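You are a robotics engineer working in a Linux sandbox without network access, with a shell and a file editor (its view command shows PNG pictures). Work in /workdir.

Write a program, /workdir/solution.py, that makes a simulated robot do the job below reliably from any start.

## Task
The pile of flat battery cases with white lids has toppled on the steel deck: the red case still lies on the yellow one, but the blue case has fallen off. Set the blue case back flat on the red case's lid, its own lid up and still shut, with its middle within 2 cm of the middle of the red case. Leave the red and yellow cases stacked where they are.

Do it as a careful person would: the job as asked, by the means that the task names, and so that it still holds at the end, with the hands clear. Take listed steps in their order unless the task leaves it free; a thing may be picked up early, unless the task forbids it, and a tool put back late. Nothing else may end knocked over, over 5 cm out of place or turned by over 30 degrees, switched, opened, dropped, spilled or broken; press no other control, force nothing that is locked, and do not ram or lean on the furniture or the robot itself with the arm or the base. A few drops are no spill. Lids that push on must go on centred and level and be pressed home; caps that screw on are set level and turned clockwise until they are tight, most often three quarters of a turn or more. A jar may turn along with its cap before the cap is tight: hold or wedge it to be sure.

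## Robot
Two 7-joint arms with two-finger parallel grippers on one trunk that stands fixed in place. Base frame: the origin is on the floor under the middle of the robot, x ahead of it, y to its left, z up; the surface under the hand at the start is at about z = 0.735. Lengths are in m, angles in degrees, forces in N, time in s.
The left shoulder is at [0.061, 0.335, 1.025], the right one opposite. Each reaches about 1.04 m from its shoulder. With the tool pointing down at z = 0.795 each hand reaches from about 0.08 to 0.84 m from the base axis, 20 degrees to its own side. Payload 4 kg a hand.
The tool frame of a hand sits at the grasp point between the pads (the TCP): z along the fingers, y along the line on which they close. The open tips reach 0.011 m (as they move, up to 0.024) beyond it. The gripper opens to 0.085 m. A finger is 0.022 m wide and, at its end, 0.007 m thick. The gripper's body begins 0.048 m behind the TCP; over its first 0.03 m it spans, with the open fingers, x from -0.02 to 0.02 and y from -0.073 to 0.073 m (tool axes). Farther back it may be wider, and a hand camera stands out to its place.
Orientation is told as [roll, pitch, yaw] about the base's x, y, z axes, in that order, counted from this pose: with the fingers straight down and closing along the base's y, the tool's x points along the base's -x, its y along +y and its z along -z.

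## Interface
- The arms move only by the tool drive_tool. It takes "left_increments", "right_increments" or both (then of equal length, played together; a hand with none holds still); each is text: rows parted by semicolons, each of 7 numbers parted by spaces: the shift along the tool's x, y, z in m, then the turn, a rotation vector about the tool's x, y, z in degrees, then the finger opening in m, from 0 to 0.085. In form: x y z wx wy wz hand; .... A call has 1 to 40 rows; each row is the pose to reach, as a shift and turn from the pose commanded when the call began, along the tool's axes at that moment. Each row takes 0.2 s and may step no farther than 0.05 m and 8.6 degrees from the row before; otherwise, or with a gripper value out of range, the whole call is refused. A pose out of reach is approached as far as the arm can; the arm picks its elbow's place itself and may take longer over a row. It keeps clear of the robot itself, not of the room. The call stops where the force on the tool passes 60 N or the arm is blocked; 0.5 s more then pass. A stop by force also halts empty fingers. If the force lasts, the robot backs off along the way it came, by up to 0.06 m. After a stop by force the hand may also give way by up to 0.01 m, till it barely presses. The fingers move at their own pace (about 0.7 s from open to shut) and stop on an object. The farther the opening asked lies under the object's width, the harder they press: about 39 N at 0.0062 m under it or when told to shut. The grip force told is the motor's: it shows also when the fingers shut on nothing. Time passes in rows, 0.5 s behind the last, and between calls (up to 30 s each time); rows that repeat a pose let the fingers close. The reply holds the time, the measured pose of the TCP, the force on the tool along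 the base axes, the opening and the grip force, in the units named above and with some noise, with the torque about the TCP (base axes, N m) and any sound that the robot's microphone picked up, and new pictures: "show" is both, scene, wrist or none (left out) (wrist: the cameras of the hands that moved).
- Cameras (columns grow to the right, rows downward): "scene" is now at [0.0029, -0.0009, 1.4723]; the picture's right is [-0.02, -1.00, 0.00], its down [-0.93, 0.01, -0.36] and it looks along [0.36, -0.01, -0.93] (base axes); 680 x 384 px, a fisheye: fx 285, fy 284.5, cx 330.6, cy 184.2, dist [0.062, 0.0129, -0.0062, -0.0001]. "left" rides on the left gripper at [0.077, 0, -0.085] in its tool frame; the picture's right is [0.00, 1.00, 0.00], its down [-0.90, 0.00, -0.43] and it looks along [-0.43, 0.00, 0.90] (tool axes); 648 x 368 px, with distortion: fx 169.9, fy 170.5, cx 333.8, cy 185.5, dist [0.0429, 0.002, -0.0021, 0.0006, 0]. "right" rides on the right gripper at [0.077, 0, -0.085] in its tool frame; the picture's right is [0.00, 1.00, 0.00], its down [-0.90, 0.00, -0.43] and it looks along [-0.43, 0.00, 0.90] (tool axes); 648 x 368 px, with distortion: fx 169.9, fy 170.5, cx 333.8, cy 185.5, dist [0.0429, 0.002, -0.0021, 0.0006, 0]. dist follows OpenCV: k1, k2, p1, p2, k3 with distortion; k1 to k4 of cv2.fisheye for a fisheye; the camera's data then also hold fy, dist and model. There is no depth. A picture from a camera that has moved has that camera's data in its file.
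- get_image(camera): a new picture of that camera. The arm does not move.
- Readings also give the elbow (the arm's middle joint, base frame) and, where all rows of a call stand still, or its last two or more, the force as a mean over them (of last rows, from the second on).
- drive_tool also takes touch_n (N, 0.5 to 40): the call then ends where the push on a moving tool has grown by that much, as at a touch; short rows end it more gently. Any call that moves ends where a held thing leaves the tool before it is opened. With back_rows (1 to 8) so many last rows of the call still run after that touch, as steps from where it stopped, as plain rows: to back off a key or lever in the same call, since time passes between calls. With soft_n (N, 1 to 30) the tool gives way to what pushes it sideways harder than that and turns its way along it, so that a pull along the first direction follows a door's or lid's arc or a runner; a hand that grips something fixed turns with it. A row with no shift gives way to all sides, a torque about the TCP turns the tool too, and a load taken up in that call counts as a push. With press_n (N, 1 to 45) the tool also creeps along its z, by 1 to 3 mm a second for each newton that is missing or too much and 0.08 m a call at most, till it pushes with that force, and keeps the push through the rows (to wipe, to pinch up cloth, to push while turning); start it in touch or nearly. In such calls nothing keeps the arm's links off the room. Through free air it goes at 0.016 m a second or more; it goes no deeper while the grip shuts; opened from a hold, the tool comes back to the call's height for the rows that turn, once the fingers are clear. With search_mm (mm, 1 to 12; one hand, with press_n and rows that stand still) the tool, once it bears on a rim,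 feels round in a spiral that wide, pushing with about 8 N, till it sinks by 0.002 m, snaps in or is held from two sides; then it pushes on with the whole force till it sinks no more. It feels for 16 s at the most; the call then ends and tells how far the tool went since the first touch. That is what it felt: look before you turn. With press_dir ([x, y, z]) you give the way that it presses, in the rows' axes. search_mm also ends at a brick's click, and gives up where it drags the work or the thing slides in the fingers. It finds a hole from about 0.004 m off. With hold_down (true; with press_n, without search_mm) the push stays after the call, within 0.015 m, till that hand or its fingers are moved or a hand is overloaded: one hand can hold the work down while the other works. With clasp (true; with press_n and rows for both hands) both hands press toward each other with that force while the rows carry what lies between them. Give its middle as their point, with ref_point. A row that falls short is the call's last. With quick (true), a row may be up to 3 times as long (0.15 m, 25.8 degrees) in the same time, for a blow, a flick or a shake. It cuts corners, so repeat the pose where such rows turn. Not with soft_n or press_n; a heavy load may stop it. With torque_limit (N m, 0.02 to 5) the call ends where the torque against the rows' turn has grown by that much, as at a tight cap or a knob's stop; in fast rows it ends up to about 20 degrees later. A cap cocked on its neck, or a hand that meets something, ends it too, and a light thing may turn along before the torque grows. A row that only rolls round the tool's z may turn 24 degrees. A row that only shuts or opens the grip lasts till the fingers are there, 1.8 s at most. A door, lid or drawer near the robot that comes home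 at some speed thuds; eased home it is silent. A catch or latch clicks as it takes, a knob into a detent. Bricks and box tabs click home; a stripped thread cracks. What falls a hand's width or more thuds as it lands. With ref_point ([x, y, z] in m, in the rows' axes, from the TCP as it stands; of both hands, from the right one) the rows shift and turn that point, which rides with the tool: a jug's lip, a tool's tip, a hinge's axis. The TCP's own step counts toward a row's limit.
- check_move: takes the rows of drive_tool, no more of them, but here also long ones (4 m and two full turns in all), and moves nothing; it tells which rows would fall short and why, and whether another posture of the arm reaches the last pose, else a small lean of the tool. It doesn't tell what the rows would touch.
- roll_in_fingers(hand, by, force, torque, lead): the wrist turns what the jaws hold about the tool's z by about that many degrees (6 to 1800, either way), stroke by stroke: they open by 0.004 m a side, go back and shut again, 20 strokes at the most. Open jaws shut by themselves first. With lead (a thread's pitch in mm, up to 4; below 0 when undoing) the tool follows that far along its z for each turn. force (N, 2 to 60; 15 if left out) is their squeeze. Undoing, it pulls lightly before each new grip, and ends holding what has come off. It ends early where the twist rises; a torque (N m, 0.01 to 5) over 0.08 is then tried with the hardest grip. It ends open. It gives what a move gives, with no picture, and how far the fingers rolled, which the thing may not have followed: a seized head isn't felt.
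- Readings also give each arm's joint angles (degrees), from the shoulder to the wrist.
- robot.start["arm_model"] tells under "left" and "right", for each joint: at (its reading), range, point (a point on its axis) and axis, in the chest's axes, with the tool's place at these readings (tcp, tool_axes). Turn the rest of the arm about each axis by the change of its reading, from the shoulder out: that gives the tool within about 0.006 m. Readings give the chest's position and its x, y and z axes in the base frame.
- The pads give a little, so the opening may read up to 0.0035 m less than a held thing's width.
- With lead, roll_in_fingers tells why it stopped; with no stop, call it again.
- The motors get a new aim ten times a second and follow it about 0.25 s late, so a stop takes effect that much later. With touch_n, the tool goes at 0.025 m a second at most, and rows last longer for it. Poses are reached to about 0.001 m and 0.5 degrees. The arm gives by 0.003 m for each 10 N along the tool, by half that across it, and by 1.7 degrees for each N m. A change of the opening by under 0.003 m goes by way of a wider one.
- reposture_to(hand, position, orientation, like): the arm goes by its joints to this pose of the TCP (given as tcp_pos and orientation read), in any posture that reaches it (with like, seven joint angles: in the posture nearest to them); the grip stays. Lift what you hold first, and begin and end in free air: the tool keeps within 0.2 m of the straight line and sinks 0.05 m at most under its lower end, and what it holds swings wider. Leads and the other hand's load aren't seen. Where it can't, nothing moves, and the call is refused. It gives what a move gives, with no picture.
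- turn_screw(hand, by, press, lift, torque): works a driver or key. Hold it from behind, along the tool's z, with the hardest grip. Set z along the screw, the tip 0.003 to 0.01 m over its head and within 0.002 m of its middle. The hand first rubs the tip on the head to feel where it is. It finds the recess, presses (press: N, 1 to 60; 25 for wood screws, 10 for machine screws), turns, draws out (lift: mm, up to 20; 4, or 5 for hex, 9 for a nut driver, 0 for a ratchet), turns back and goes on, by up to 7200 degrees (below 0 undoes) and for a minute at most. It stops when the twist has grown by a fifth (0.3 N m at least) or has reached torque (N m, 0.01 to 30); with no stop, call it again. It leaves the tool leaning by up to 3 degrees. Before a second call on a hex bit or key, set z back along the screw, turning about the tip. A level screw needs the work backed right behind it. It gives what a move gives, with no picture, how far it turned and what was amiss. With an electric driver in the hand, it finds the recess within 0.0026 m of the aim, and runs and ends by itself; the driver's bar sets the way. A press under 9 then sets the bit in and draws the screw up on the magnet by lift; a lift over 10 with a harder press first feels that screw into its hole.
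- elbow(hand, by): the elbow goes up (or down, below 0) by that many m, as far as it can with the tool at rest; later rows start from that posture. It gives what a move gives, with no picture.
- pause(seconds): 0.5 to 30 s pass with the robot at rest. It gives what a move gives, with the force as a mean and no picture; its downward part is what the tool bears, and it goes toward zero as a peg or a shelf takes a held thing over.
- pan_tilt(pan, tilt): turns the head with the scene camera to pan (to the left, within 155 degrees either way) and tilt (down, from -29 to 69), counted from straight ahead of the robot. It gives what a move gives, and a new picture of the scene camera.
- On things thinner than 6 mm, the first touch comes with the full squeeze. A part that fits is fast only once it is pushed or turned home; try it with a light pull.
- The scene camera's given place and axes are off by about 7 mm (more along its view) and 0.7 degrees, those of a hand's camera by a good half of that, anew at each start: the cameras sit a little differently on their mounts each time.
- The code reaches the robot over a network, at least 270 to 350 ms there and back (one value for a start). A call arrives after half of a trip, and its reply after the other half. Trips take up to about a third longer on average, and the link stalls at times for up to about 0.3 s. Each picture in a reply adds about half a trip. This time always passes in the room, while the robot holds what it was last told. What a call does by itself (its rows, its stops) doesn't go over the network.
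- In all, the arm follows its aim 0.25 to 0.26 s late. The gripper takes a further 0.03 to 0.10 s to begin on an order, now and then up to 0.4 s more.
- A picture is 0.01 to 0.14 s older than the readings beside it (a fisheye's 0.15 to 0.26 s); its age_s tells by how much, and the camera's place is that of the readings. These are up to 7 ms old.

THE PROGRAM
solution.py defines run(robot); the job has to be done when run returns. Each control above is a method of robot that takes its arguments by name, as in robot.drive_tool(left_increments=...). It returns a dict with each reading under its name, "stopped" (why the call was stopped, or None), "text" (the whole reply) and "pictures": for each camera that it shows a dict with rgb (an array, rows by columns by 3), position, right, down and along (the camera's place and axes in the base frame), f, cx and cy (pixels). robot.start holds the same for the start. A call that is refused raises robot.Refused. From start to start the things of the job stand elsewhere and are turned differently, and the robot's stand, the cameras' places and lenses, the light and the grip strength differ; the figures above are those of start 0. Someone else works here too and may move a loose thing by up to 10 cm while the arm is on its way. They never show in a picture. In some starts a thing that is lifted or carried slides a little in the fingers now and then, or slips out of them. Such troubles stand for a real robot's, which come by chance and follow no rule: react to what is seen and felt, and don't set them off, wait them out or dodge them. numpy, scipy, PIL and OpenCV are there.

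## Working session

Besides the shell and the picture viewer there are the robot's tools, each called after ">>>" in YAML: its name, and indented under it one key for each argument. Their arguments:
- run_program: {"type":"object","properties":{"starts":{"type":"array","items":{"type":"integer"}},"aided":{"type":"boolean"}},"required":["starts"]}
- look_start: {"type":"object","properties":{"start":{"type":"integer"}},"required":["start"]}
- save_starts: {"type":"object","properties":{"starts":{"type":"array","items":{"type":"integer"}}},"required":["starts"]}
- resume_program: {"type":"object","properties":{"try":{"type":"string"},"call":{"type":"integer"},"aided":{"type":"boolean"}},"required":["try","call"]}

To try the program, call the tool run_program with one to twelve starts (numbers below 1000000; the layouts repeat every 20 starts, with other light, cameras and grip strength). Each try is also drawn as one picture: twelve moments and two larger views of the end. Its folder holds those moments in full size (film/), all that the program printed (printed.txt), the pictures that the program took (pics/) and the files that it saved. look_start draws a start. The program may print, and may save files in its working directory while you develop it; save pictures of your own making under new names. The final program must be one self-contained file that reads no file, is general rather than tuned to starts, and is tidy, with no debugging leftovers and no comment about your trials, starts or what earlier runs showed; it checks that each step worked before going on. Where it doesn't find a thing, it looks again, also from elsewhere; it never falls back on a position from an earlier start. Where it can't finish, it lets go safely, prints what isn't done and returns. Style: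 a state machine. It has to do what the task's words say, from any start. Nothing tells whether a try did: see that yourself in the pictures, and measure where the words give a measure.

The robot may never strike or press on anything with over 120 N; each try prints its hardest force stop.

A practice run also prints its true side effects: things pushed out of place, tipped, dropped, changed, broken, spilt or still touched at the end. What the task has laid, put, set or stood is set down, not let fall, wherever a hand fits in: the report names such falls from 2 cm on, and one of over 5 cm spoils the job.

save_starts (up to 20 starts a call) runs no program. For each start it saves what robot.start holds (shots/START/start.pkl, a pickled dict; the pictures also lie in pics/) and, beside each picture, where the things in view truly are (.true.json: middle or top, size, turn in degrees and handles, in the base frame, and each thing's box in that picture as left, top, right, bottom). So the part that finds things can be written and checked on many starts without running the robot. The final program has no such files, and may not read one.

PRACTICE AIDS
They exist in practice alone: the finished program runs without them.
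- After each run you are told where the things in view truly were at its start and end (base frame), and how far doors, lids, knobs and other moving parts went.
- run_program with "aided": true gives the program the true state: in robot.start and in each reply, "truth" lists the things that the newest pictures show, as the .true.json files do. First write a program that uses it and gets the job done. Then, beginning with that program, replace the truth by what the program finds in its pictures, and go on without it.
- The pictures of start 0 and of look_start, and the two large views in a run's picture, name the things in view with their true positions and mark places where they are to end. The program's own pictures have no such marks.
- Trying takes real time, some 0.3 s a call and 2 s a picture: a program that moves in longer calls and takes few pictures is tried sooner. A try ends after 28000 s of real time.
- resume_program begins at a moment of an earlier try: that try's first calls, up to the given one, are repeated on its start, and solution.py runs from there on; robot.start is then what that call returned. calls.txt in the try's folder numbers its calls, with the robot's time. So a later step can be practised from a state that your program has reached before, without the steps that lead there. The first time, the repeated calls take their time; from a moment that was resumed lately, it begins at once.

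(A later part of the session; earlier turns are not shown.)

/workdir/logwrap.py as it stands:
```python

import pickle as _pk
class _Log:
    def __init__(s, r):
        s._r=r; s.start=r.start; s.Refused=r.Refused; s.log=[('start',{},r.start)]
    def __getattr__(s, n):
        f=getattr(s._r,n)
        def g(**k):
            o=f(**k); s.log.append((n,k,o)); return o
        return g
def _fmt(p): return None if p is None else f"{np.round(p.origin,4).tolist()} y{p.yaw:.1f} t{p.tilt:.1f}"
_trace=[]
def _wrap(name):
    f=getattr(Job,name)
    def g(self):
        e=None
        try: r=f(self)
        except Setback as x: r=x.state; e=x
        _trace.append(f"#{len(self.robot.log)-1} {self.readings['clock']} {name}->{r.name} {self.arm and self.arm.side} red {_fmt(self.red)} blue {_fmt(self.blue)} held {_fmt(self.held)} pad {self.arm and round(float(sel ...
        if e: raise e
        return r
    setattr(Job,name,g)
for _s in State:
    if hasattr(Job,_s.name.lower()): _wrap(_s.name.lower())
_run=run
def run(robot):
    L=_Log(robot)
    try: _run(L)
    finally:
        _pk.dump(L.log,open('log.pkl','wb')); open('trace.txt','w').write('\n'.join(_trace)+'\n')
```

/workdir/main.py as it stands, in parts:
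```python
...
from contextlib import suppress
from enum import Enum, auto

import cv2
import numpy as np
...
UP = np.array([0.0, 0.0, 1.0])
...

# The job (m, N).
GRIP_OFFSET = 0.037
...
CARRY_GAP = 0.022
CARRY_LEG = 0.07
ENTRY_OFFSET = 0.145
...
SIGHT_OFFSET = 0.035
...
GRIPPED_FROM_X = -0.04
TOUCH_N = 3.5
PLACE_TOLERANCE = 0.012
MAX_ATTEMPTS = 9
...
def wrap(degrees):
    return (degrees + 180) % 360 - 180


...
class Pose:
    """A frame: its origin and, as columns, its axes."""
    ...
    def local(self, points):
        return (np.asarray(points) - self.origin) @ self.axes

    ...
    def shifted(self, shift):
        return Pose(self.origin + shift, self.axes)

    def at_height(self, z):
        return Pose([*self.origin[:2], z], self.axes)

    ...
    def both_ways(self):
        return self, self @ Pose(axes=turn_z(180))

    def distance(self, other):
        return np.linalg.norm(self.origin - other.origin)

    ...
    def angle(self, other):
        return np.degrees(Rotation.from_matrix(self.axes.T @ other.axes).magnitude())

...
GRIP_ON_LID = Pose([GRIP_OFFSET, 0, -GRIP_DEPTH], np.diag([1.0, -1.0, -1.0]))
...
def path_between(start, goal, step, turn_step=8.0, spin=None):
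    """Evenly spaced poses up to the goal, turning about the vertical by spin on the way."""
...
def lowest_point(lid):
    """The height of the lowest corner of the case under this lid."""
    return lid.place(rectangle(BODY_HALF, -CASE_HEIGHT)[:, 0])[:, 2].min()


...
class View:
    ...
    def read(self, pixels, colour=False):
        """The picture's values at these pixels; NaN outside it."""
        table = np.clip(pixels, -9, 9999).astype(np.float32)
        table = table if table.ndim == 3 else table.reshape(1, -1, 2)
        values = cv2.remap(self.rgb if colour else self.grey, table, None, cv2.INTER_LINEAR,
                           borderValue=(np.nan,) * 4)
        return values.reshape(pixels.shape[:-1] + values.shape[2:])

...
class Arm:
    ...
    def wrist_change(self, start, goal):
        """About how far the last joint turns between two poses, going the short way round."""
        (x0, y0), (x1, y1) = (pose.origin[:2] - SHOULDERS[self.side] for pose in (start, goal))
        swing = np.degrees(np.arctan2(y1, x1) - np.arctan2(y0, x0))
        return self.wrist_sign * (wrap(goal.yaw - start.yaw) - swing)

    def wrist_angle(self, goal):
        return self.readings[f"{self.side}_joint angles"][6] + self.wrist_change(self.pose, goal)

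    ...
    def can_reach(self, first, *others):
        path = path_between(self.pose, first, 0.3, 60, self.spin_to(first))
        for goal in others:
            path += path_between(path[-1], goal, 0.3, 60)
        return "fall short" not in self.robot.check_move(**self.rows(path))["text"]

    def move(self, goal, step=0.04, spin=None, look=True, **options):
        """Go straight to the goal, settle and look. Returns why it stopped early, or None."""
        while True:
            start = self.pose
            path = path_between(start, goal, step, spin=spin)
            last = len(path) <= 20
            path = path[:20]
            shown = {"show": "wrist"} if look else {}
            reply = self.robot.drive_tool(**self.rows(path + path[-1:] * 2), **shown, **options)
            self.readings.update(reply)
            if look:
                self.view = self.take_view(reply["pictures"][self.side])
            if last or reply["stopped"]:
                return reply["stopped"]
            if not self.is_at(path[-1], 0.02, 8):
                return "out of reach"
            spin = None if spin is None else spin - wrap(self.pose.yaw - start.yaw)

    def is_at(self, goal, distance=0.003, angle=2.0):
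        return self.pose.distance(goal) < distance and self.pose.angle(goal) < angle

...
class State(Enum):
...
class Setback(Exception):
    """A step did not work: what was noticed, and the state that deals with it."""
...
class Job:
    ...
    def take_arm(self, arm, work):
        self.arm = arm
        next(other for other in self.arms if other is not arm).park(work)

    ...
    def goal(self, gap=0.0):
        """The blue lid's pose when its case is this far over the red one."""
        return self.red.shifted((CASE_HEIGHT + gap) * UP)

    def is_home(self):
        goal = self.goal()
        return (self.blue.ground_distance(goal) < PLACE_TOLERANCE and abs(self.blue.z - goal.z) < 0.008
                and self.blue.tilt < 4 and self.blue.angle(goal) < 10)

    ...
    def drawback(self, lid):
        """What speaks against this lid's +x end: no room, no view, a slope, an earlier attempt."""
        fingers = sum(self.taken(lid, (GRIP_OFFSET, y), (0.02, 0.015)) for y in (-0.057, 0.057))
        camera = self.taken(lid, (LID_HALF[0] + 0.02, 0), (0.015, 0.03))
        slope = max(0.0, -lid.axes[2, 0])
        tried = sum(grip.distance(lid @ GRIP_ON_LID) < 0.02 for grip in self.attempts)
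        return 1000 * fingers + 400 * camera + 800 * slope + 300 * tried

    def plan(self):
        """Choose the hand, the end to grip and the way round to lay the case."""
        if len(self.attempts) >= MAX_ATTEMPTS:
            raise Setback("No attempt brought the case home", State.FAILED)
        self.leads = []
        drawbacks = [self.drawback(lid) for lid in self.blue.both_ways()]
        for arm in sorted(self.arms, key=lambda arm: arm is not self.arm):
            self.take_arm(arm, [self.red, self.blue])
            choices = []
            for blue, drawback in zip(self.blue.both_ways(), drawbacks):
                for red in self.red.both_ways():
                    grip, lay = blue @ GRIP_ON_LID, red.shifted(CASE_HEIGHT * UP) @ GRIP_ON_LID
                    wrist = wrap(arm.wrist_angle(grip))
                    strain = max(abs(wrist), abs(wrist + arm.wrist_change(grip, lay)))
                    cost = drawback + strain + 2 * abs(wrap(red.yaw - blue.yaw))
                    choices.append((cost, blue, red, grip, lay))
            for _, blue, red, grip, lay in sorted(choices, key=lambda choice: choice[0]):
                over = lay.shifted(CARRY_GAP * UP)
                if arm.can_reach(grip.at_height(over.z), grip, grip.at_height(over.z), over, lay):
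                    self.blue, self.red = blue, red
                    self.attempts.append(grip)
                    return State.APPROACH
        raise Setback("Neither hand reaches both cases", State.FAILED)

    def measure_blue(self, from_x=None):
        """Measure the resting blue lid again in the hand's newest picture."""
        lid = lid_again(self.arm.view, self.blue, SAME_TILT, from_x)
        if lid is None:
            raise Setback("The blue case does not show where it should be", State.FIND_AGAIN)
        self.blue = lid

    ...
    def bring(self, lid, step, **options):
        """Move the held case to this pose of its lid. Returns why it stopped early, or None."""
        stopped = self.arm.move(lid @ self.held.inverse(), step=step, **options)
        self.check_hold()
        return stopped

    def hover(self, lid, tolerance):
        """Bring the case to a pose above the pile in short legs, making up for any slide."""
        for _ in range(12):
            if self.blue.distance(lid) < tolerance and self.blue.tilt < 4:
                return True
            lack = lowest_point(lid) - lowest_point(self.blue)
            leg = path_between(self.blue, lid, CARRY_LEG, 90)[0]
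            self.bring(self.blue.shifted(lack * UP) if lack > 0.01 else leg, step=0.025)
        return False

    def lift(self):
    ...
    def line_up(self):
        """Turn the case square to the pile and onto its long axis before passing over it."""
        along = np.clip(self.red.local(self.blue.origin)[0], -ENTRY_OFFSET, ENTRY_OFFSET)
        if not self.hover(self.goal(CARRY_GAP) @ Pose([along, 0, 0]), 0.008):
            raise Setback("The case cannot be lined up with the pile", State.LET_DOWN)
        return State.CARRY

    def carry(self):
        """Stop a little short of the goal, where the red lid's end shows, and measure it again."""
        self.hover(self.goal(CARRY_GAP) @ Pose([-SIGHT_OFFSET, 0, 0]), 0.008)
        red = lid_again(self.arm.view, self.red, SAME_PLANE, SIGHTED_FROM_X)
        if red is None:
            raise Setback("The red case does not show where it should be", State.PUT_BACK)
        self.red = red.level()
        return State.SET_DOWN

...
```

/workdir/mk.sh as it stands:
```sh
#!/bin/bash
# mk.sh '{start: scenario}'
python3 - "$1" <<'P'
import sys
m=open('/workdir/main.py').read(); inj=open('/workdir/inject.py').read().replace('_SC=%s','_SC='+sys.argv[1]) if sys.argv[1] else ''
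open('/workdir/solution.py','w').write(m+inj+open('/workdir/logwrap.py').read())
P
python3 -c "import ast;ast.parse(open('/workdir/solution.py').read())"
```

```bash
cd /workdir && cut -c1-260 runs/011_start6/trace.txt; echo; cut -c1-260 runs/011_start9/trace.txt | tail -22
```

```text
#2 6.5 search->INSPECT right red None blue None held None pad 1.0 stop=None
#3 10.5 inspect->INSPECT right red [0.4662, 0.1204, 0.7958] y89.7 t0.0 blue None held None pad 1.0 stop=None
#4 15.1 inspect->PLAN right red [0.4662, 0.1204, 0.7958] y89.7 t0.0 blue [0.4697, -0.0994, 0.7653] y129.9 t0.0 held None pad 1.0 stop=None
#5 15.1 plan->APPROACH right red [0.4662, 0.1204, 0.7958] y89.7 t0.0 blue [0.4697, -0.0994, 0.7653] y129.9 t0.0 held None pad 1.0 stop=None
#8 23.6 approach->GRIP right red [0.4662, 0.1204, 0.7958] y89.7 t0.0 blue [0.4713, -0.1034, 0.7628] y129.6 t0.0 held None pad 1.0 stop=None
#10 28.7 grip->LIFT right red [0.4662, 0.1204, 0.7958] y89.7 t0.0 blue [0.4697, -0.1009, 0.7644] y129.8 t0.6 held [-0.033, 0.0007, -0.0111] y-0.4 t0.3 pad 1.0 stop=None
#11 31.2 lift->LINE_UP right red [0.4662, 0.1204, 0.7958] y89.7 t0.0 blue [0.4695, -0.1064, 0.7752] y129.8 t0.6 held [-0.0329, 0.0006, -0.011] y-0.4 t0.4 pad 1.0 stop=None
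#14 38.1 line_up->CARRY right red [0.4662, 0.1204, 0.7958] y89.7 t0.0 blue [0.4642, -0.0259, 0.8487] y89.5 t0.2 held [-0.0329, 0.0009, -0.0108] y-0.4 t0.4 pad 1.0 stop=None
#16 44.1 carry->LET_DOWN right red [0.4662, 0.1204, 0.7958] y89.7 t0.0 blue [0.4649, 0.0107, 0.8474] y89.5 t0.4 held [-0.0328, 0.0008, -0.0108] y-0.4 t0.3 pad 1.0 stop=None
#19 50.1 let_down->FIND_AGAIN right red [0.4662, 0.1204, 0.7958] y89.7 t0.0 blue [0.4651, 0.0108, 0.8463] y89.5 t0.4 held None pad 1.0 stop=None
#19 50.1 find_again->INSPECT right red [0.4662, 0.1204, 0.7958] y89.7 t0.0 blue None held None pad 1.0 stop=None
#21 53.7 inspect->INSPECT right red [0.4674, 0.1259, 0.7947] y89.5 t0.0 blue None held None pad 1.0 stop=None
#22 57.6 inspect->PLAN right red [0.4674, 0.1259, 0.7947] y89.5 t0.0 blue [0.4632, -0.0179, 0.7641] y87.9 t0.0 held None pad 1.0 stop=None
#24 57.6 plan->APPROACH right red [0.4674, 0.1259, 0.7947] y89.5 t0.0 blue [0.4632, -0.0179, 0.7641] y-92.1 t0.0 held None pad 1.0 stop=None
#27 70.6 approach->GRIP right red [0.4674, 0.1259, 0.7947] y89.5 t0.0 blue [0.4622, -0.0203, 0.764] y-92.0 t0.0 held None pad 1.0 stop=None
#29 75.4 grip->LIFT right red [0.4674, 0.1259, 0.7947] y89.5 t0.0 blue [0.463, -0.0207, 0.7643] y-91.7 t0.5 held [-0.0359, 0.0001, -0.0095] y-0.4 t0.7 pad 1.0 stop=None
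#30 77.7 lift->LINE_UP right red [0.4674, 0.1259, 0.7947] y89.5 t0.0 blue [0.4626, -0.0225, 0.7755] y-91.7 t0.5 held [-0.0364, -0.0, -0.0097] y-0.2 t0.7 pad 1.0 stop=None
#31 80.1 line_up->CARRY right red [0.4674, 0.1259, 0.7947] y89.5 t0.0 blue [0.4627, -0.0235, 0.8478] y-91.7 t0.6 held [-0.0363, 0.0002, -0.0096] y-0.3 t0.8 pad 1.0 stop=None
#43 102.2 carry->SET_DOWN right red [0.4698, 0.1249, 0.7947] y89.2 t0.0 blue [0.4653, 0.0332, 0.8463] y176.1 t1.5 held [-0.036, 0.0006, -0.009] y-0.5 t1.5 pad 1.0 stop=None
#55 120.6 set_down->PUT_BACK right red [0.4698, 0.1249, 0.7947] y89.2 t0.0 blue [0.4653, 0.0332, 0.8463] y176.1 t1.5 held [-0.036, 0.0006, -0.009] y-0.5 t1.5 pad 1.0 stop=None
#67 138.4 put_back->LET_DOWN right red None blue [0.4556, 0.0198, 0.8409] y173.6 t1.2 held [-0.036, 0.0001, -0.0092] y-0.4 t1.4 pad 1.0 stop=None
#70 145.8 let_down->FIND_AGAIN right red None blue [0.4551, 0.0219, 0.8237] y174.1 t1.2 held None pad 1.0 stop=None
#70 145.8 find_again->INSPECT right red None blue None held None pad 1.0 stop=None
#72 152.4 inspect->INSPECT right red [0.466, 0.1241, 0.7959] y89.0 t0.0 blue None held None pad 1.0 stop=None
#73 158.0 inspect->PLAN right red [0.466, 0.1241, 0.7959] y89.0 t0.0 blue [0.451, 0.0055, 0.7669] y174.5 t0.0 held None pad 1.0 stop=None
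#74 158.0 plan->APPROACH right red [0.466, 0.1241, 0.7959] y89.0 t0.0 blue [0.451, 0.0055, 0.7669] y174.5 t0.0 held None pad 1.0 stop=None
#78 172.1 approach->GRIP right red [0.466, 0.1241, 0.7959] y89.0 t0.0 blue [0.4507, 0.0058, 0.762] y174.4 t0.0 held None pad 1.0 stop=None
#79 174.1 grip->FIND_AGAIN right red [0.466, 0.1241, 0.7959] y89.0 t0.0 blue [0.4507, 0.0058, 0.762] y174.4 t0.0 held None pad 1.0 stop=stopped in row 4 (right hand): the force on the tool changed by as much as was asked; the commanded pose now lies on the row
#79 174.1 find_again->INSPECT right red [0.466, 0.1241, 0.7959] y89.0 t0.0 blue None held None pad 1.0 stop=stopped in row 4 (right hand): the force on the tool changed by as much as was asked; the commanded pose now lies on the row's line, as far along as the
#81 180.3 inspect->INSPECT right red [0.4689, 0.1293, 0.7956] y89.2 t0.0 blue None held None pad 1.0 stop=None
#82 185.9 inspect->PLAN right red [0.4689, 0.1293, 0.7956] y89.2 t0.0 blue [0.4507, 0.0054, 0.7667] y174.4 t0.0 held None pad 1.0 stop=None
#83 185.9 plan->APPROACH right red [0.4689, 0.1293, 0.7956] y89.2 t0.0 blue [0.4507, 0.0054, 0.7667] y174.4 t0.0 held None pad 1.0 stop=None
#87 199.9 approach->GRIP right red [0.4689, 0.1293, 0.7956] y89.2 t0.0 blue [0.4513, 0.0059, 0.7615] y174.3 t0.0 held None pad 1.0 stop=None
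#88 201.8 grip->FIND_AGAIN right red [0.4689, 0.1293, 0.7956] y89.2 t0.0 blue [0.4513, 0.0059, 0.7615] y174.3 t0.0 held None pad 1.0 stop=stopped in row 5 (right hand): the force on the tool changed by as much as was asked; the commanded pose now lies on the r
#88 201.8 find_again->INSPECT right red [0.4689, 0.1293, 0.7956] y89.2 t0.0 blue None held None pad 1.0 stop=stopped in row 5 (right hand): the force on the tool changed by as much as was asked; the commanded pose now lies on the row's line, as far along as th
#90 208.0 inspect->INSPECT right red [0.4691, 0.1293, 0.7954] y89.2 t0.0 blue None held None pad 1.0 stop=None
#91 213.7 inspect->PLAN right red [0.4691, 0.1293, 0.7954] y89.2 t0.0 blue [0.4508, 0.0055, 0.7664] y174.5 t0.0 held None pad 1.0 stop=None
#92 213.7 plan->APPROACH right red [0.4691, 0.1293, 0.7954] y-90.8 t0.0 blue [0.4508, 0.0055, 0.7664] y-5.5 t0.0 held None pad 1.0 stop=None
#94 220.1 approach->GRIP right red [0.4691, 0.1293, 0.7954] y-90.8 t0.0 blue [0.45, 0.0062, 0.7645] y-5.5 t0.0 held None pad 1.0 stop=None
#95 222.3 grip->FIND_AGAIN right red [0.4691, 0.1293, 0.7954] y-90.8 t0.0 blue [0.45, 0.0062, 0.7645] y-5.5 t0.0 held None pad 1.0 stop=stopped in row 5 (right hand): the force on the tool changed by as much as was asked; the commanded pose now lies on the row
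#95 222.3 find_again->INSPECT right red [0.4691, 0.1293, 0.7954] y-90.8 t0.0 blue None held None pad 1.0 stop=stopped in row 5 (right hand): the force on the tool changed by as much as was asked; the commanded pose now lies on the row's line, as far along as t
#97 228.8 inspect->INSPECT right red [0.4687, 0.1301, 0.7957] y89.4 t0.0 blue None held None pad 1.0 stop=None
#98 234.4 inspect->PLAN right red [0.4687, 0.1301, 0.7957] y89.4 t0.0 blue [0.4508, 0.0053, 0.7664] y174.4 t0.0 held None pad 1.0 stop=None
#99 234.4 plan->APPROACH right red [0.4687, 0.1301, 0.7957] y89.4 t0.0 blue [0.4508, 0.0053, 0.7664] y174.4 t0.0 held None pad 1.0 stop=None
#103 248.2 approach->GRIP right red [0.4687, 0.1301, 0.7957] y89.4 t0.0 blue [0.4507, 0.0059, 0.762] y174.4 t0.0 held None pad 1.0 stop=None
#104 250.3 grip->FIND_AGAIN right red [0.4687, 0.1301, 0.7957] y89.4 t0.0 blue [0.4507, 0.0059, 0.762] y174.4 t0.0 held None pad 1.0 stop=stopped in row 5 (right hand): the force on the tool changed by as much as was asked; the commanded pose now lies on the r
#104 250.3 find_again->INSPECT right red [0.4687, 0.1301, 0.7957] y89.4 t0.0 blue None held None pad 1.0 stop=stopped in row 5 (right hand): the force on the tool changed by as much as was asked; the commanded pose now lies on the row's line, as far along as t
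#106 256.8 inspect->INSPECT right red [0.4698, 0.1313, 0.7959] y89.8 t0.0 blue None held None pad 1.0 stop=None
#107 262.6 inspect->PLAN right red [0.4698, 0.1313, 0.7959] y89.8 t0.0 blue [0.4508, 0.0053, 0.7663] y174.4 t0.0 held None pad 1.0 stop=None
#108 262.6 plan->APPROACH right red [0.4698, 0.1313, 0.7959] y-90.2 t0.0 blue [0.4508, 0.0053, 0.7663] y-5.6 t0.0 held None pad 1.0 stop=None
#110 269.4 approach->GRIP right red [0.4698, 0.1313, 0.7959] y-90.2 t0.0 blue [0.4496, 0.0061, 0.7645] y-5.5 t0.0 held None pad 1.0 stop=None
#111 271.7 grip->FIND_AGAIN right red [0.4698, 0.1313, 0.7959] y-90.2 t0.0 blue [0.4496, 0.0061, 0.7645] y-5.5 t0.0 held None pad 1.0 stop=stopped in row 6 (right hand): the force on the tool changed by as much as was asked; the commanded pose now lies on the 
#111 271.7 find_again->INSPECT right red [0.4698, 0.1313, 0.7959] y-90.2 t0.0 blue None held None pad 1.0 stop=stopped in row 6 (right hand): the force on the tool changed by as much as was asked; the commanded pose now lies on the row's line, as far along as 
#113 278.1 inspect->INSPECT right red [0.4692, 0.1307, 0.7959] y89.7 t0.0 blue None held None pad 1.0 stop=None
#114 283.9 inspect->PLAN right red [0.4692, 0.1307, 0.7959] y89.7 t0.0 blue [0.4505, 0.0051, 0.7663] y174.4 t0.0 held None pad 1.0 stop=None
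#115 283.9 plan->APPROACH right red [0.4692, 0.1307, 0.7959] y89.7 t0.0 blue [0.4505, 0.0051, 0.7663] y174.4 t0.0 held None pad 1.0 stop=None
#119 297.9 approach->GRIP right red [0.4692, 0.1307, 0.7959] y89.7 t0.0 blue [0.451, 0.006, 0.7618] y174.2 t0.0 held None pad 1.0 stop=None
#121 303.0 grip->LIFT right red [0.4692, 0.1307, 0.7959] y89.7 t0.0 blue [0.4464, 0.0059, 0.7624] y173.8 t2.9 held [-0.0337, -0.0001, -0.0105] y0.1 t3.1 pad 1.0 stop=None
#122 305.3 lift->LINE_UP right red [0.4692, 0.1307, 0.7959] y89.7 t0.0 blue [0.4469, 0.004, 0.7749] y174.5 t1.1 held [-0.0339, 0.0005, -0.0121] y-0.6 t1.2 pad 1.0 stop=None
#124 311.5 line_up->CARRY right red [0.4692, 0.1307, 0.7959] y89.7 t0.0 blue [0.4691, 0.0035, 0.8491] y90.0 t0.2 held [-0.0338, 0.001, -0.0121] y-0.9 t1.5 pad 1.0 stop=None
#126 315.7 carry->SET_DOWN right red [0.4701, 0.1294, 0.7959] y90.8 t0.0 blue [0.4676, 0.0951, 0.8474] y89.5 t0.2 held [-0.034, 0.0005, -0.012] y-0.8 t1.6 pad 1.0 stop=None
#128 321.0 set_down->RELEASE right red [0.4701, 0.1294, 0.7959] y90.8 t0.0 blue [0.471, 0.1294, 0.825] y91.0 t0.1 held [-0.0338, 0.0007, -0.012] y-0.8 t1.6 pad 1.0 stop=stopped in row 9 (right hand): the force on the tool changed by as much as was asked; the c
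#130 325.4 release->VERIFY right red [0.4701, 0.1294, 0.7959] y90.8 t0.0 blue [0.4713, 0.1289, 0.8245] y90.4 t0.0 held None pad 1.0 stop=None
#131 327.5 verify->DONE right red [0.4704, 0.1313, 0.7945] y90.8 t0.0 blue [0.4713, 0.1289, 0.8245] y90.4 t0.0 held None pad 1.0 stop=None

#19 46.2 find_again->INSPECT right red [0.3434, 0.0923, 0.7957] y90.0 t0.0 blue None held None pad 0.94 stop=None
#21 50.0 inspect->INSPECT right red [0.3435, 0.0941, 0.7951] y90.6 t0.0 blue None held None pad 0.94 stop=None
#22 54.0 inspect->PLAN right red [0.3435, 0.0941, 0.7951] y90.6 t0.0 blue [0.3503, -0.0416, 0.7656] y92.5 t0.0 held None pad 0.94 stop=None
#23 54.0 plan->APPROACH right red [0.3435, 0.0941, 0.7951] y-89.4 t0.0 blue [0.3503, -0.0416, 0.7656] y-87.5 t0.0 held None pad 0.94 stop=None
#25 63.8 approach->FIND_AGAIN right red [0.3435, 0.0941, 0.7951] y-89.4 t0.0 blue [0.3503, -0.0416, 0.7656] y-87.5 t0.0 held None pad 0.94 stop=None
#25 63.8 find_again->INSPECT right red [0.3435, 0.0941, 0.7951] y-89.4 t0.0 blue None held None pad 0.94 stop=None
#27 71.5 inspect->INSPECT right red [0.3438, 0.094, 0.7947] y90.7 t0.0 blue None held None pad 0.94 stop=None
#28 75.9 inspect->PLAN right red [0.3438, 0.094, 0.7947] y90.7 t0.0 blue [0.3506, -0.0405, 0.7677] y92.4 t0.0 held None pad 0.94 stop=None
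#29 75.9 plan->APPROACH right red [0.3438, 0.094, 0.7947] y-89.3 t0.0 blue [0.3506, -0.0405, 0.7677] y-87.6 t0.0 held None pad 0.94 stop=None
#31 86.0 approach->FIND_AGAIN right red [0.3438, 0.094, 0.7947] y-89.3 t0.0 blue [0.3506, -0.0405, 0.7677] y-87.6 t0.0 held None pad 0.94 stop=None
#31 86.0 find_again->INSPECT right red [0.3438, 0.094, 0.7947] y-89.3 t0.0 blue None held None pad 0.94 stop=None
#33 93.7 inspect->INSPECT right red [0.3434, 0.0944, 0.7946] y90.8 t0.0 blue None held None pad 0.94 stop=None
#34 97.7 inspect->PLAN right red [0.3434, 0.0944, 0.7946] y90.8 t0.0 blue [0.3502, -0.0406, 0.7678] y92.4 t0.0 held None pad 0.94 stop=None
#35 97.7 plan->APPROACH right red [0.3434, 0.0944, 0.7946] y-89.2 t0.0 blue [0.3502, -0.0406, 0.7678] y-87.6 t0.0 held None pad 0.94 stop=None
#38 110.0 approach->GRIP right red [0.3434, 0.0944, 0.7946] y-89.2 t0.0 blue [0.3547, -0.0475, 0.7768] y-86.7 t0.0 held None pad 0.94 stop=None
#40 115.2 grip->LIFT right red [0.3434, 0.0944, 0.7946] y-89.2 t0.0 blue [0.3544, -0.0455, 0.7697] y-86.5 t4.3 held [-0.0392, -0.0003, -0.0028] y-0.3 t4.4 pad 0.94 stop=None
#41 117.5 lift->LINE_UP right red [0.3434, 0.0944, 0.7946] y-89.2 t0.0 blue [0.3549, -0.0485, 0.7811] y-86.5 t4.2 held [-0.0391, -0.0003, -0.0022] y-0.3 t4.4 pad 0.94 stop=None
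#43 121.8 line_up->CARRY right red [0.3434, 0.0944, 0.7946] y-89.2 t0.0 blue [0.3458, -0.0495, 0.8469] y-89.2 t0.2 held [-0.0389, -0.0002, -0.0026] y-0.3 t4.5 pad 0.94 stop=None
#46 129.0 carry->SET_DOWN right red [0.3449, 0.0914, 0.7946] y-88.8 t0.0 blue [0.3426, 0.1287, 0.8466] y-89.3 t0.1 held [-0.0387, -0.0004, -0.0029] y-0.3 t4.5 pad 0.94 stop=None
#48 134.1 set_down->RELEASE right red [0.3449, 0.0914, 0.7946] y-88.8 t0.0 blue [0.3455, 0.0918, 0.8253] y-88.7 t0.2 held [-0.0389, -0.0003, -0.0029] y-0.3 t4.7 pad 0.94 stop=stopped in row 8 (right hand): the force on the tool changed by as much as was asked;
#50 138.8 release->VERIFY right red [0.3449, 0.0914, 0.7946] y-88.8 t0.0 blue [0.3456, 0.0919, 0.8259] y-89.0 t0.0 held None pad 0.94 stop=None
#51 141.1 verify->DONE right red [0.3453, 0.0896, 0.7959] y-88.8 t0.0 blue [0.3456, 0.0919, 0.8259] y-89.0 t0.0 held None pad 0.94 stop=None
```

View /workdir/runs/011_start6/film.png

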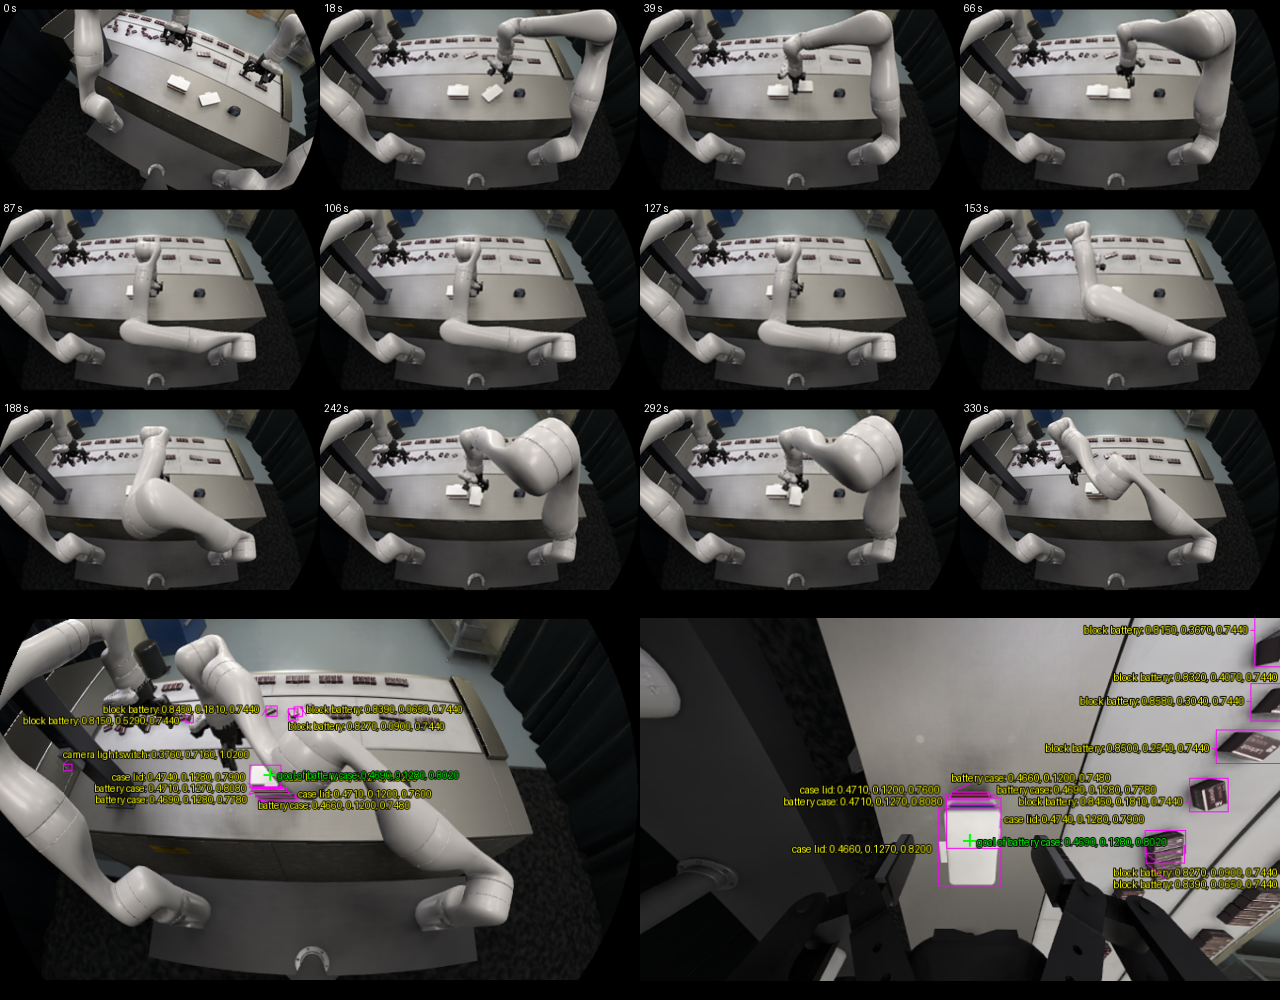

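```bash
cd /workdir && python3 - <<'P'
import pickle
L=pickle.load(open('runs/011_start6/log.pkl','rb'))
for i in (23,24,31,32,33,34): 
    print(i,L[i][0]); print(L[i][2]['text'][:900]); print()
P
```

```text
23 check_move
right hand would fall short: row 7, 8 (row 7: joint 7 at its end (1 is at the shoulder); short by 0.095 m and 2.0 degrees; another posture of the arm reaches the last pose)

24 check_move
every row is in reach

31 drive_tool
clock: 80.1
left_tcp_pos: [0.5008, 0.433, 1.026]
left_orientation: [0.0, 0.0, 0.0]
left_force: [0.2, 0.2, 0.3]
left_mean force: [0.17, 0.16, -0.13]
left_wrist_torque: [0.02, 0.01, 0.01]
left_grip_width: 0.0852
left_grip_force: 0.1
left_joint angles: [-42.7, 27.5, -46.3, 83.3, 20.0, 77.7, 175.3]
left_elbow: [0.1973, 0.4645, 1.4011]
right_tcp_pos: [0.4616, -0.0598, 0.8382]
right_orientation: [-0.3, 0.0, 88.0]
right_force: [1.3, -0.6, -1.1]
right_mean force: [-0.1, -0.21, 0.27]
right_wrist_torque: [0.01, 0.01, 0.01]
right_grip_width: 0.0725
right_grip_force: 27.3
right_joint angles: [48.1, 37.9, 22.1, 96.6, -17.7, 48.7, -110.5]
right_elbow: [0.2387, -0.1404, 1.3536]
right joints allow a turn about the tool's z of: [100.0, -350.0]
chest position: [0.0001, 0.0, 1.0247]
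chest axes: [[1.0, 0.0, 0.0], [0.0, 1.0, 0.0], [0.0, 0.0, 1.0]]
head pan, tilt: [0.1, 60.1]

32 drive_tool
clock: 84.4
left_tcp_pos: [0.5008, 0.433, 1.026]
left_orientation: [0.0, 0.0, 0.0]
left_force: [0.2, 0.3, 0.2]
left_mean force: [-0.05, 0.34, 0.21]
left_wrist_torque: [0.01, -0.01, 0.01]
left_grip_width: 0.0852
left_grip_force: 0.0
left_joint angles: [-42.7, 27.5, -46.3, 83.3, 20.0, 77.7, 175.3]
left_elbow: [0.1973, 0.4645, 1.4011]
right_tcp_pos: [0.4293, 0.034, 0.8371]
right_orientation: [-0.3, -0.1, -1.1]
right_force: [0.0, 0.2, -0.2]
right_mean force: [-0.33, 0.07, -0.24]
right_wrist_torque: [-0.01, 0.0, 0.02]
right_grip_width: 0.0725
right_grip_force: 27.4
right_joint angles: [83.6, 70.6, 88.8, 89.9, -70.3, 88.8, -175.2]
right_elbow: [0.1136, 0.0641, 1.1568]
right joints allow a turn about the tool's z of: [0.0, -360.0]
chest position: [0.0001, 0.0, 1.0247]
chest axes: [[1.0, 0.0, 0.0], [0.0, 1.0, 0.0], [0.0, 0.0, 1.0]]
head pan, tilt: [0.1, 60.1]

33 drive_tool
clock: 86.9
left_tcp_pos: [0.5009, 0.433, 1.026]
left_orientation: [0.0, 0.0, 0.0]
left_force: [0.2, -0.6, 0.2]
left_wrist_torque: [0.02, -0.01, 0.0]
left_grip_width: 0.0852
left_grip_force: 0.0
left_joint angles: [-42.7, 27.5, -46.3, 83.3, 20.0, 77.7, 175.3]
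left_elbow: [0.1973, 0.4645, 1.4011]
right_tcp_pos: [0.4293, 0.0354, 0.8373]
right_orientation: [0.0, 0.0, -4.4]
right_force: [0.3, -0.5, -0.4]
right_wrist_torque: [0.01, 0.03, 0.01]
right_grip_width: 0.0725
right_grip_force: 27.1
right_joint angles: [79.5, 91.6, 117.5, 89.6, -92.1, 117.5, -175.1]
right_elbow: [0.1522, 0.079, 1.007]
right hand out of reach, approached as far as the arm can: row 1 (row 1: joint 6, 7 at its end (1 is at the shoulder); short by 0.006 m and 4.0 degrees)
right joints allow a turn about the tool's z of: [0.0, -350.0]
chest position: [0.0001, 0.0, 1.0247]
chest axes: [[1.0, 0.0, 0.0], [0.0, 1.0, 0.0], [0.0

34 drive_tool
clock: 88.4
left_tcp_pos: [0.5009, 0.433, 1.026]
left_orientation: [0.0, 0.0, 0.0]
left_force: [0.1, -0.3, 0.2]
left_wrist_torque: [0.01, 0.01, 0.01]
left_grip_width: 0.0852
left_grip_force: 0.0
left_joint angles: [-42.7, 27.5, -46.3, 83.3, 20.0, 77.7, 175.3]
left_elbow: [0.1973, 0.4645, 1.4011]
right_tcp_pos: [0.4293, 0.0354, 0.8373]
right_orientation: [0.0, 0.0, -4.4]
right_force: [0.1, -0.7, -1.4]
right_wrist_torque: [0.01, 0.03, -0.02]
right_grip_width: 0.0725
right_grip_force: 27.2
right_joint angles: [79.5, 91.6, 117.5, 89.6, -92.1, 117.5, -175.1]
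right_elbow: [0.1522, 0.079, 1.007]
right hand out of reach, approached as far as the arm can: row 1 (row 1: joint 6, 7 at its end (1 is at the shoulder); short by 0.009 m and 8.0 degrees)
right joints allow a turn about the tool's z of: [0.0, -350.0]
chest position: [0.0001, 0.0, 1.0247]
chest axes: [[1.0, 0.0, 0.0], [0.0, 1.0, 0.0], [0.
```

```bash
cd /workdir && python3 - <<'P'
s=open('main.py').read()
def rep(a,b):
    global s
    assert s.count(a)==1,a
    s=s.replace(a,b)
rep('''from enum import Enum, auto
''','''from enum import Enum, auto
from itertools import product
''')
a=s.index('    def plan(self):'); b=s.index('    def measure_blue(')
s=s[:a]+'''    def choices(self):
        """Yield (cost, arm, blue lid, red lid) for each hand, end to grip and way round to lay the case."""
        for arm, blue, red in product(self.arms, self.blue.both_ways(), self.red.both_ways()):
            turn = abs(wrap(red.yaw - blue.yaw))
            if turn < MAX_TURN:
                grip, lay = blue @ GRIP_ON_LID, red @ GRIP_ON_LID
                wrist = wrap(arm.wrist_angle(grip))
                strain = max(abs(wrist), abs(wrist + arm.wrist_change(grip, lay)))
                yield self.drawback(blue) + strain + 2 * turn + 200 * (arm is not self.arm), arm, blue, red

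    def plan(self):
        """Take the best choice that is in reach all the way."""
        if len(self.attempts) >= MAX_ATTEMPTS:
            raise Setback("No attempt brought the case home", State.FAILED)
        self.leads = []
        for _, arm, self.blue, self.red in sorted(self.choices(), key=lambda choice: choice[0]):
            self.take_arm(arm, [self.red, self.blue])
            lifted = self.blue.at_height(self.entry().z)
            route = [lid @ GRIP_ON_LID for lid in (lifted, self.blue, lifted, self.entry(), self.goal())]
            if arm.can_reach(*route):
                self.attempts.append(self.blue @ GRIP_ON_LID)
                return State.APPROACH
        raise Setback("Neither hand reaches both cases", State.FAILED)

'''+s[b:]
rep('''    def is_home(self):''','''    def entry(self):
        """The blue lid's nearest pose on the pile's long axis, square to it and high enough to pass."""
        along = np.clip(self.red.local(self.blue.origin)[0], -ENTRY_OFFSET, ENTRY_OFFSET)
        return self.goal(CARRY_GAP) @ Pose([along, 0, 0])

    def is_home(self):''')
rep('''        """Turn the case square to the pile and onto its long axis before passing over it."""
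        along = np.clip(self.red.local(self.blue.origin)[0], -ENTRY_OFFSET, ENTRY_OFFSET)
        if not self.hover(self.goal(CARRY_GAP) @ Pose([along, 0, 0]), 0.008):
            raise Setback("The case cannot be lined up with the pile", State.LET_DOWN)
''','''        """Raise the case and turn it square to the pile before passing over that."""
        if not self.hover(self.entry(), 0.008):
            raise Setback("The case cannot be lined up with the pile", State.PUT_BACK)
''')
rep('''        """Bring the case to a pose above the pile in short legs, making up for any slide."""
        for _ in range(12):
            if self.blue.distance(lid) < tolerance and self.blue.tilt < 4:
                return True
            lack = lowest_point(lid) - lowest_point(self.blue)
            leg = path_between(self.blue, lid, CARRY_LEG, 90)[0]
            self.bring(self.blue.shifted(lack * UP) if lack > 0.01 else leg, step=0.025)
        return False
''','''        """Bring the case to a pose in the air in short legs, making up for any slide. True if there."""
        for _ in range(12):
            if self.blue.distance(lid) < tolerance and self.blue.angle(lid) < 4:
                return True
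            lack = lowest_point(lid) - lowest_point(self.blue)
            leg = path_between(self.blue, lid, CARRY_LEG, 90)[0]
            if self.bring(self.blue.shifted(lack * UP) if lack > 0.01 else leg, step=0.025):
                break
        return False
''')
rep('''        self.hover(self.goal(CARRY_GAP) @ Pose([-SIGHT_OFFSET, 0, 0]), 0.008)
''','''        if not self.hover(self.goal(CARRY_GAP) @ Pose([-SIGHT_OFFSET, 0, 0]), 0.008):
            raise Setback("The case cannot be brought over the pile", State.PUT_BACK)
''')
rep('''            if last or reply["stopped"]:
                return reply["stopped"]
            if not self.is_at(path[-1], 0.02, 8):
                return "out of reach"
''','''            if reply["stopped"] or not self.is_at(path[-1], 0.02, 8):
                return reply["stopped"] or "out of reach"
            if last:
                return None
''')
rep('''# The job (m, N).''','''# The job (m, degrees, N).''')
rep('''TOUCH_N = 3.5
''','''MAX_TURN = 115
TOUCH_N = 3.5
''')
open('main.py','w').write(s)
P
./mk.sh ""; awk 'length>110' main.py; python3 -m pyflakes main.py 2>&1 | head
```

```text
python3.13: No module named pyflakes
```

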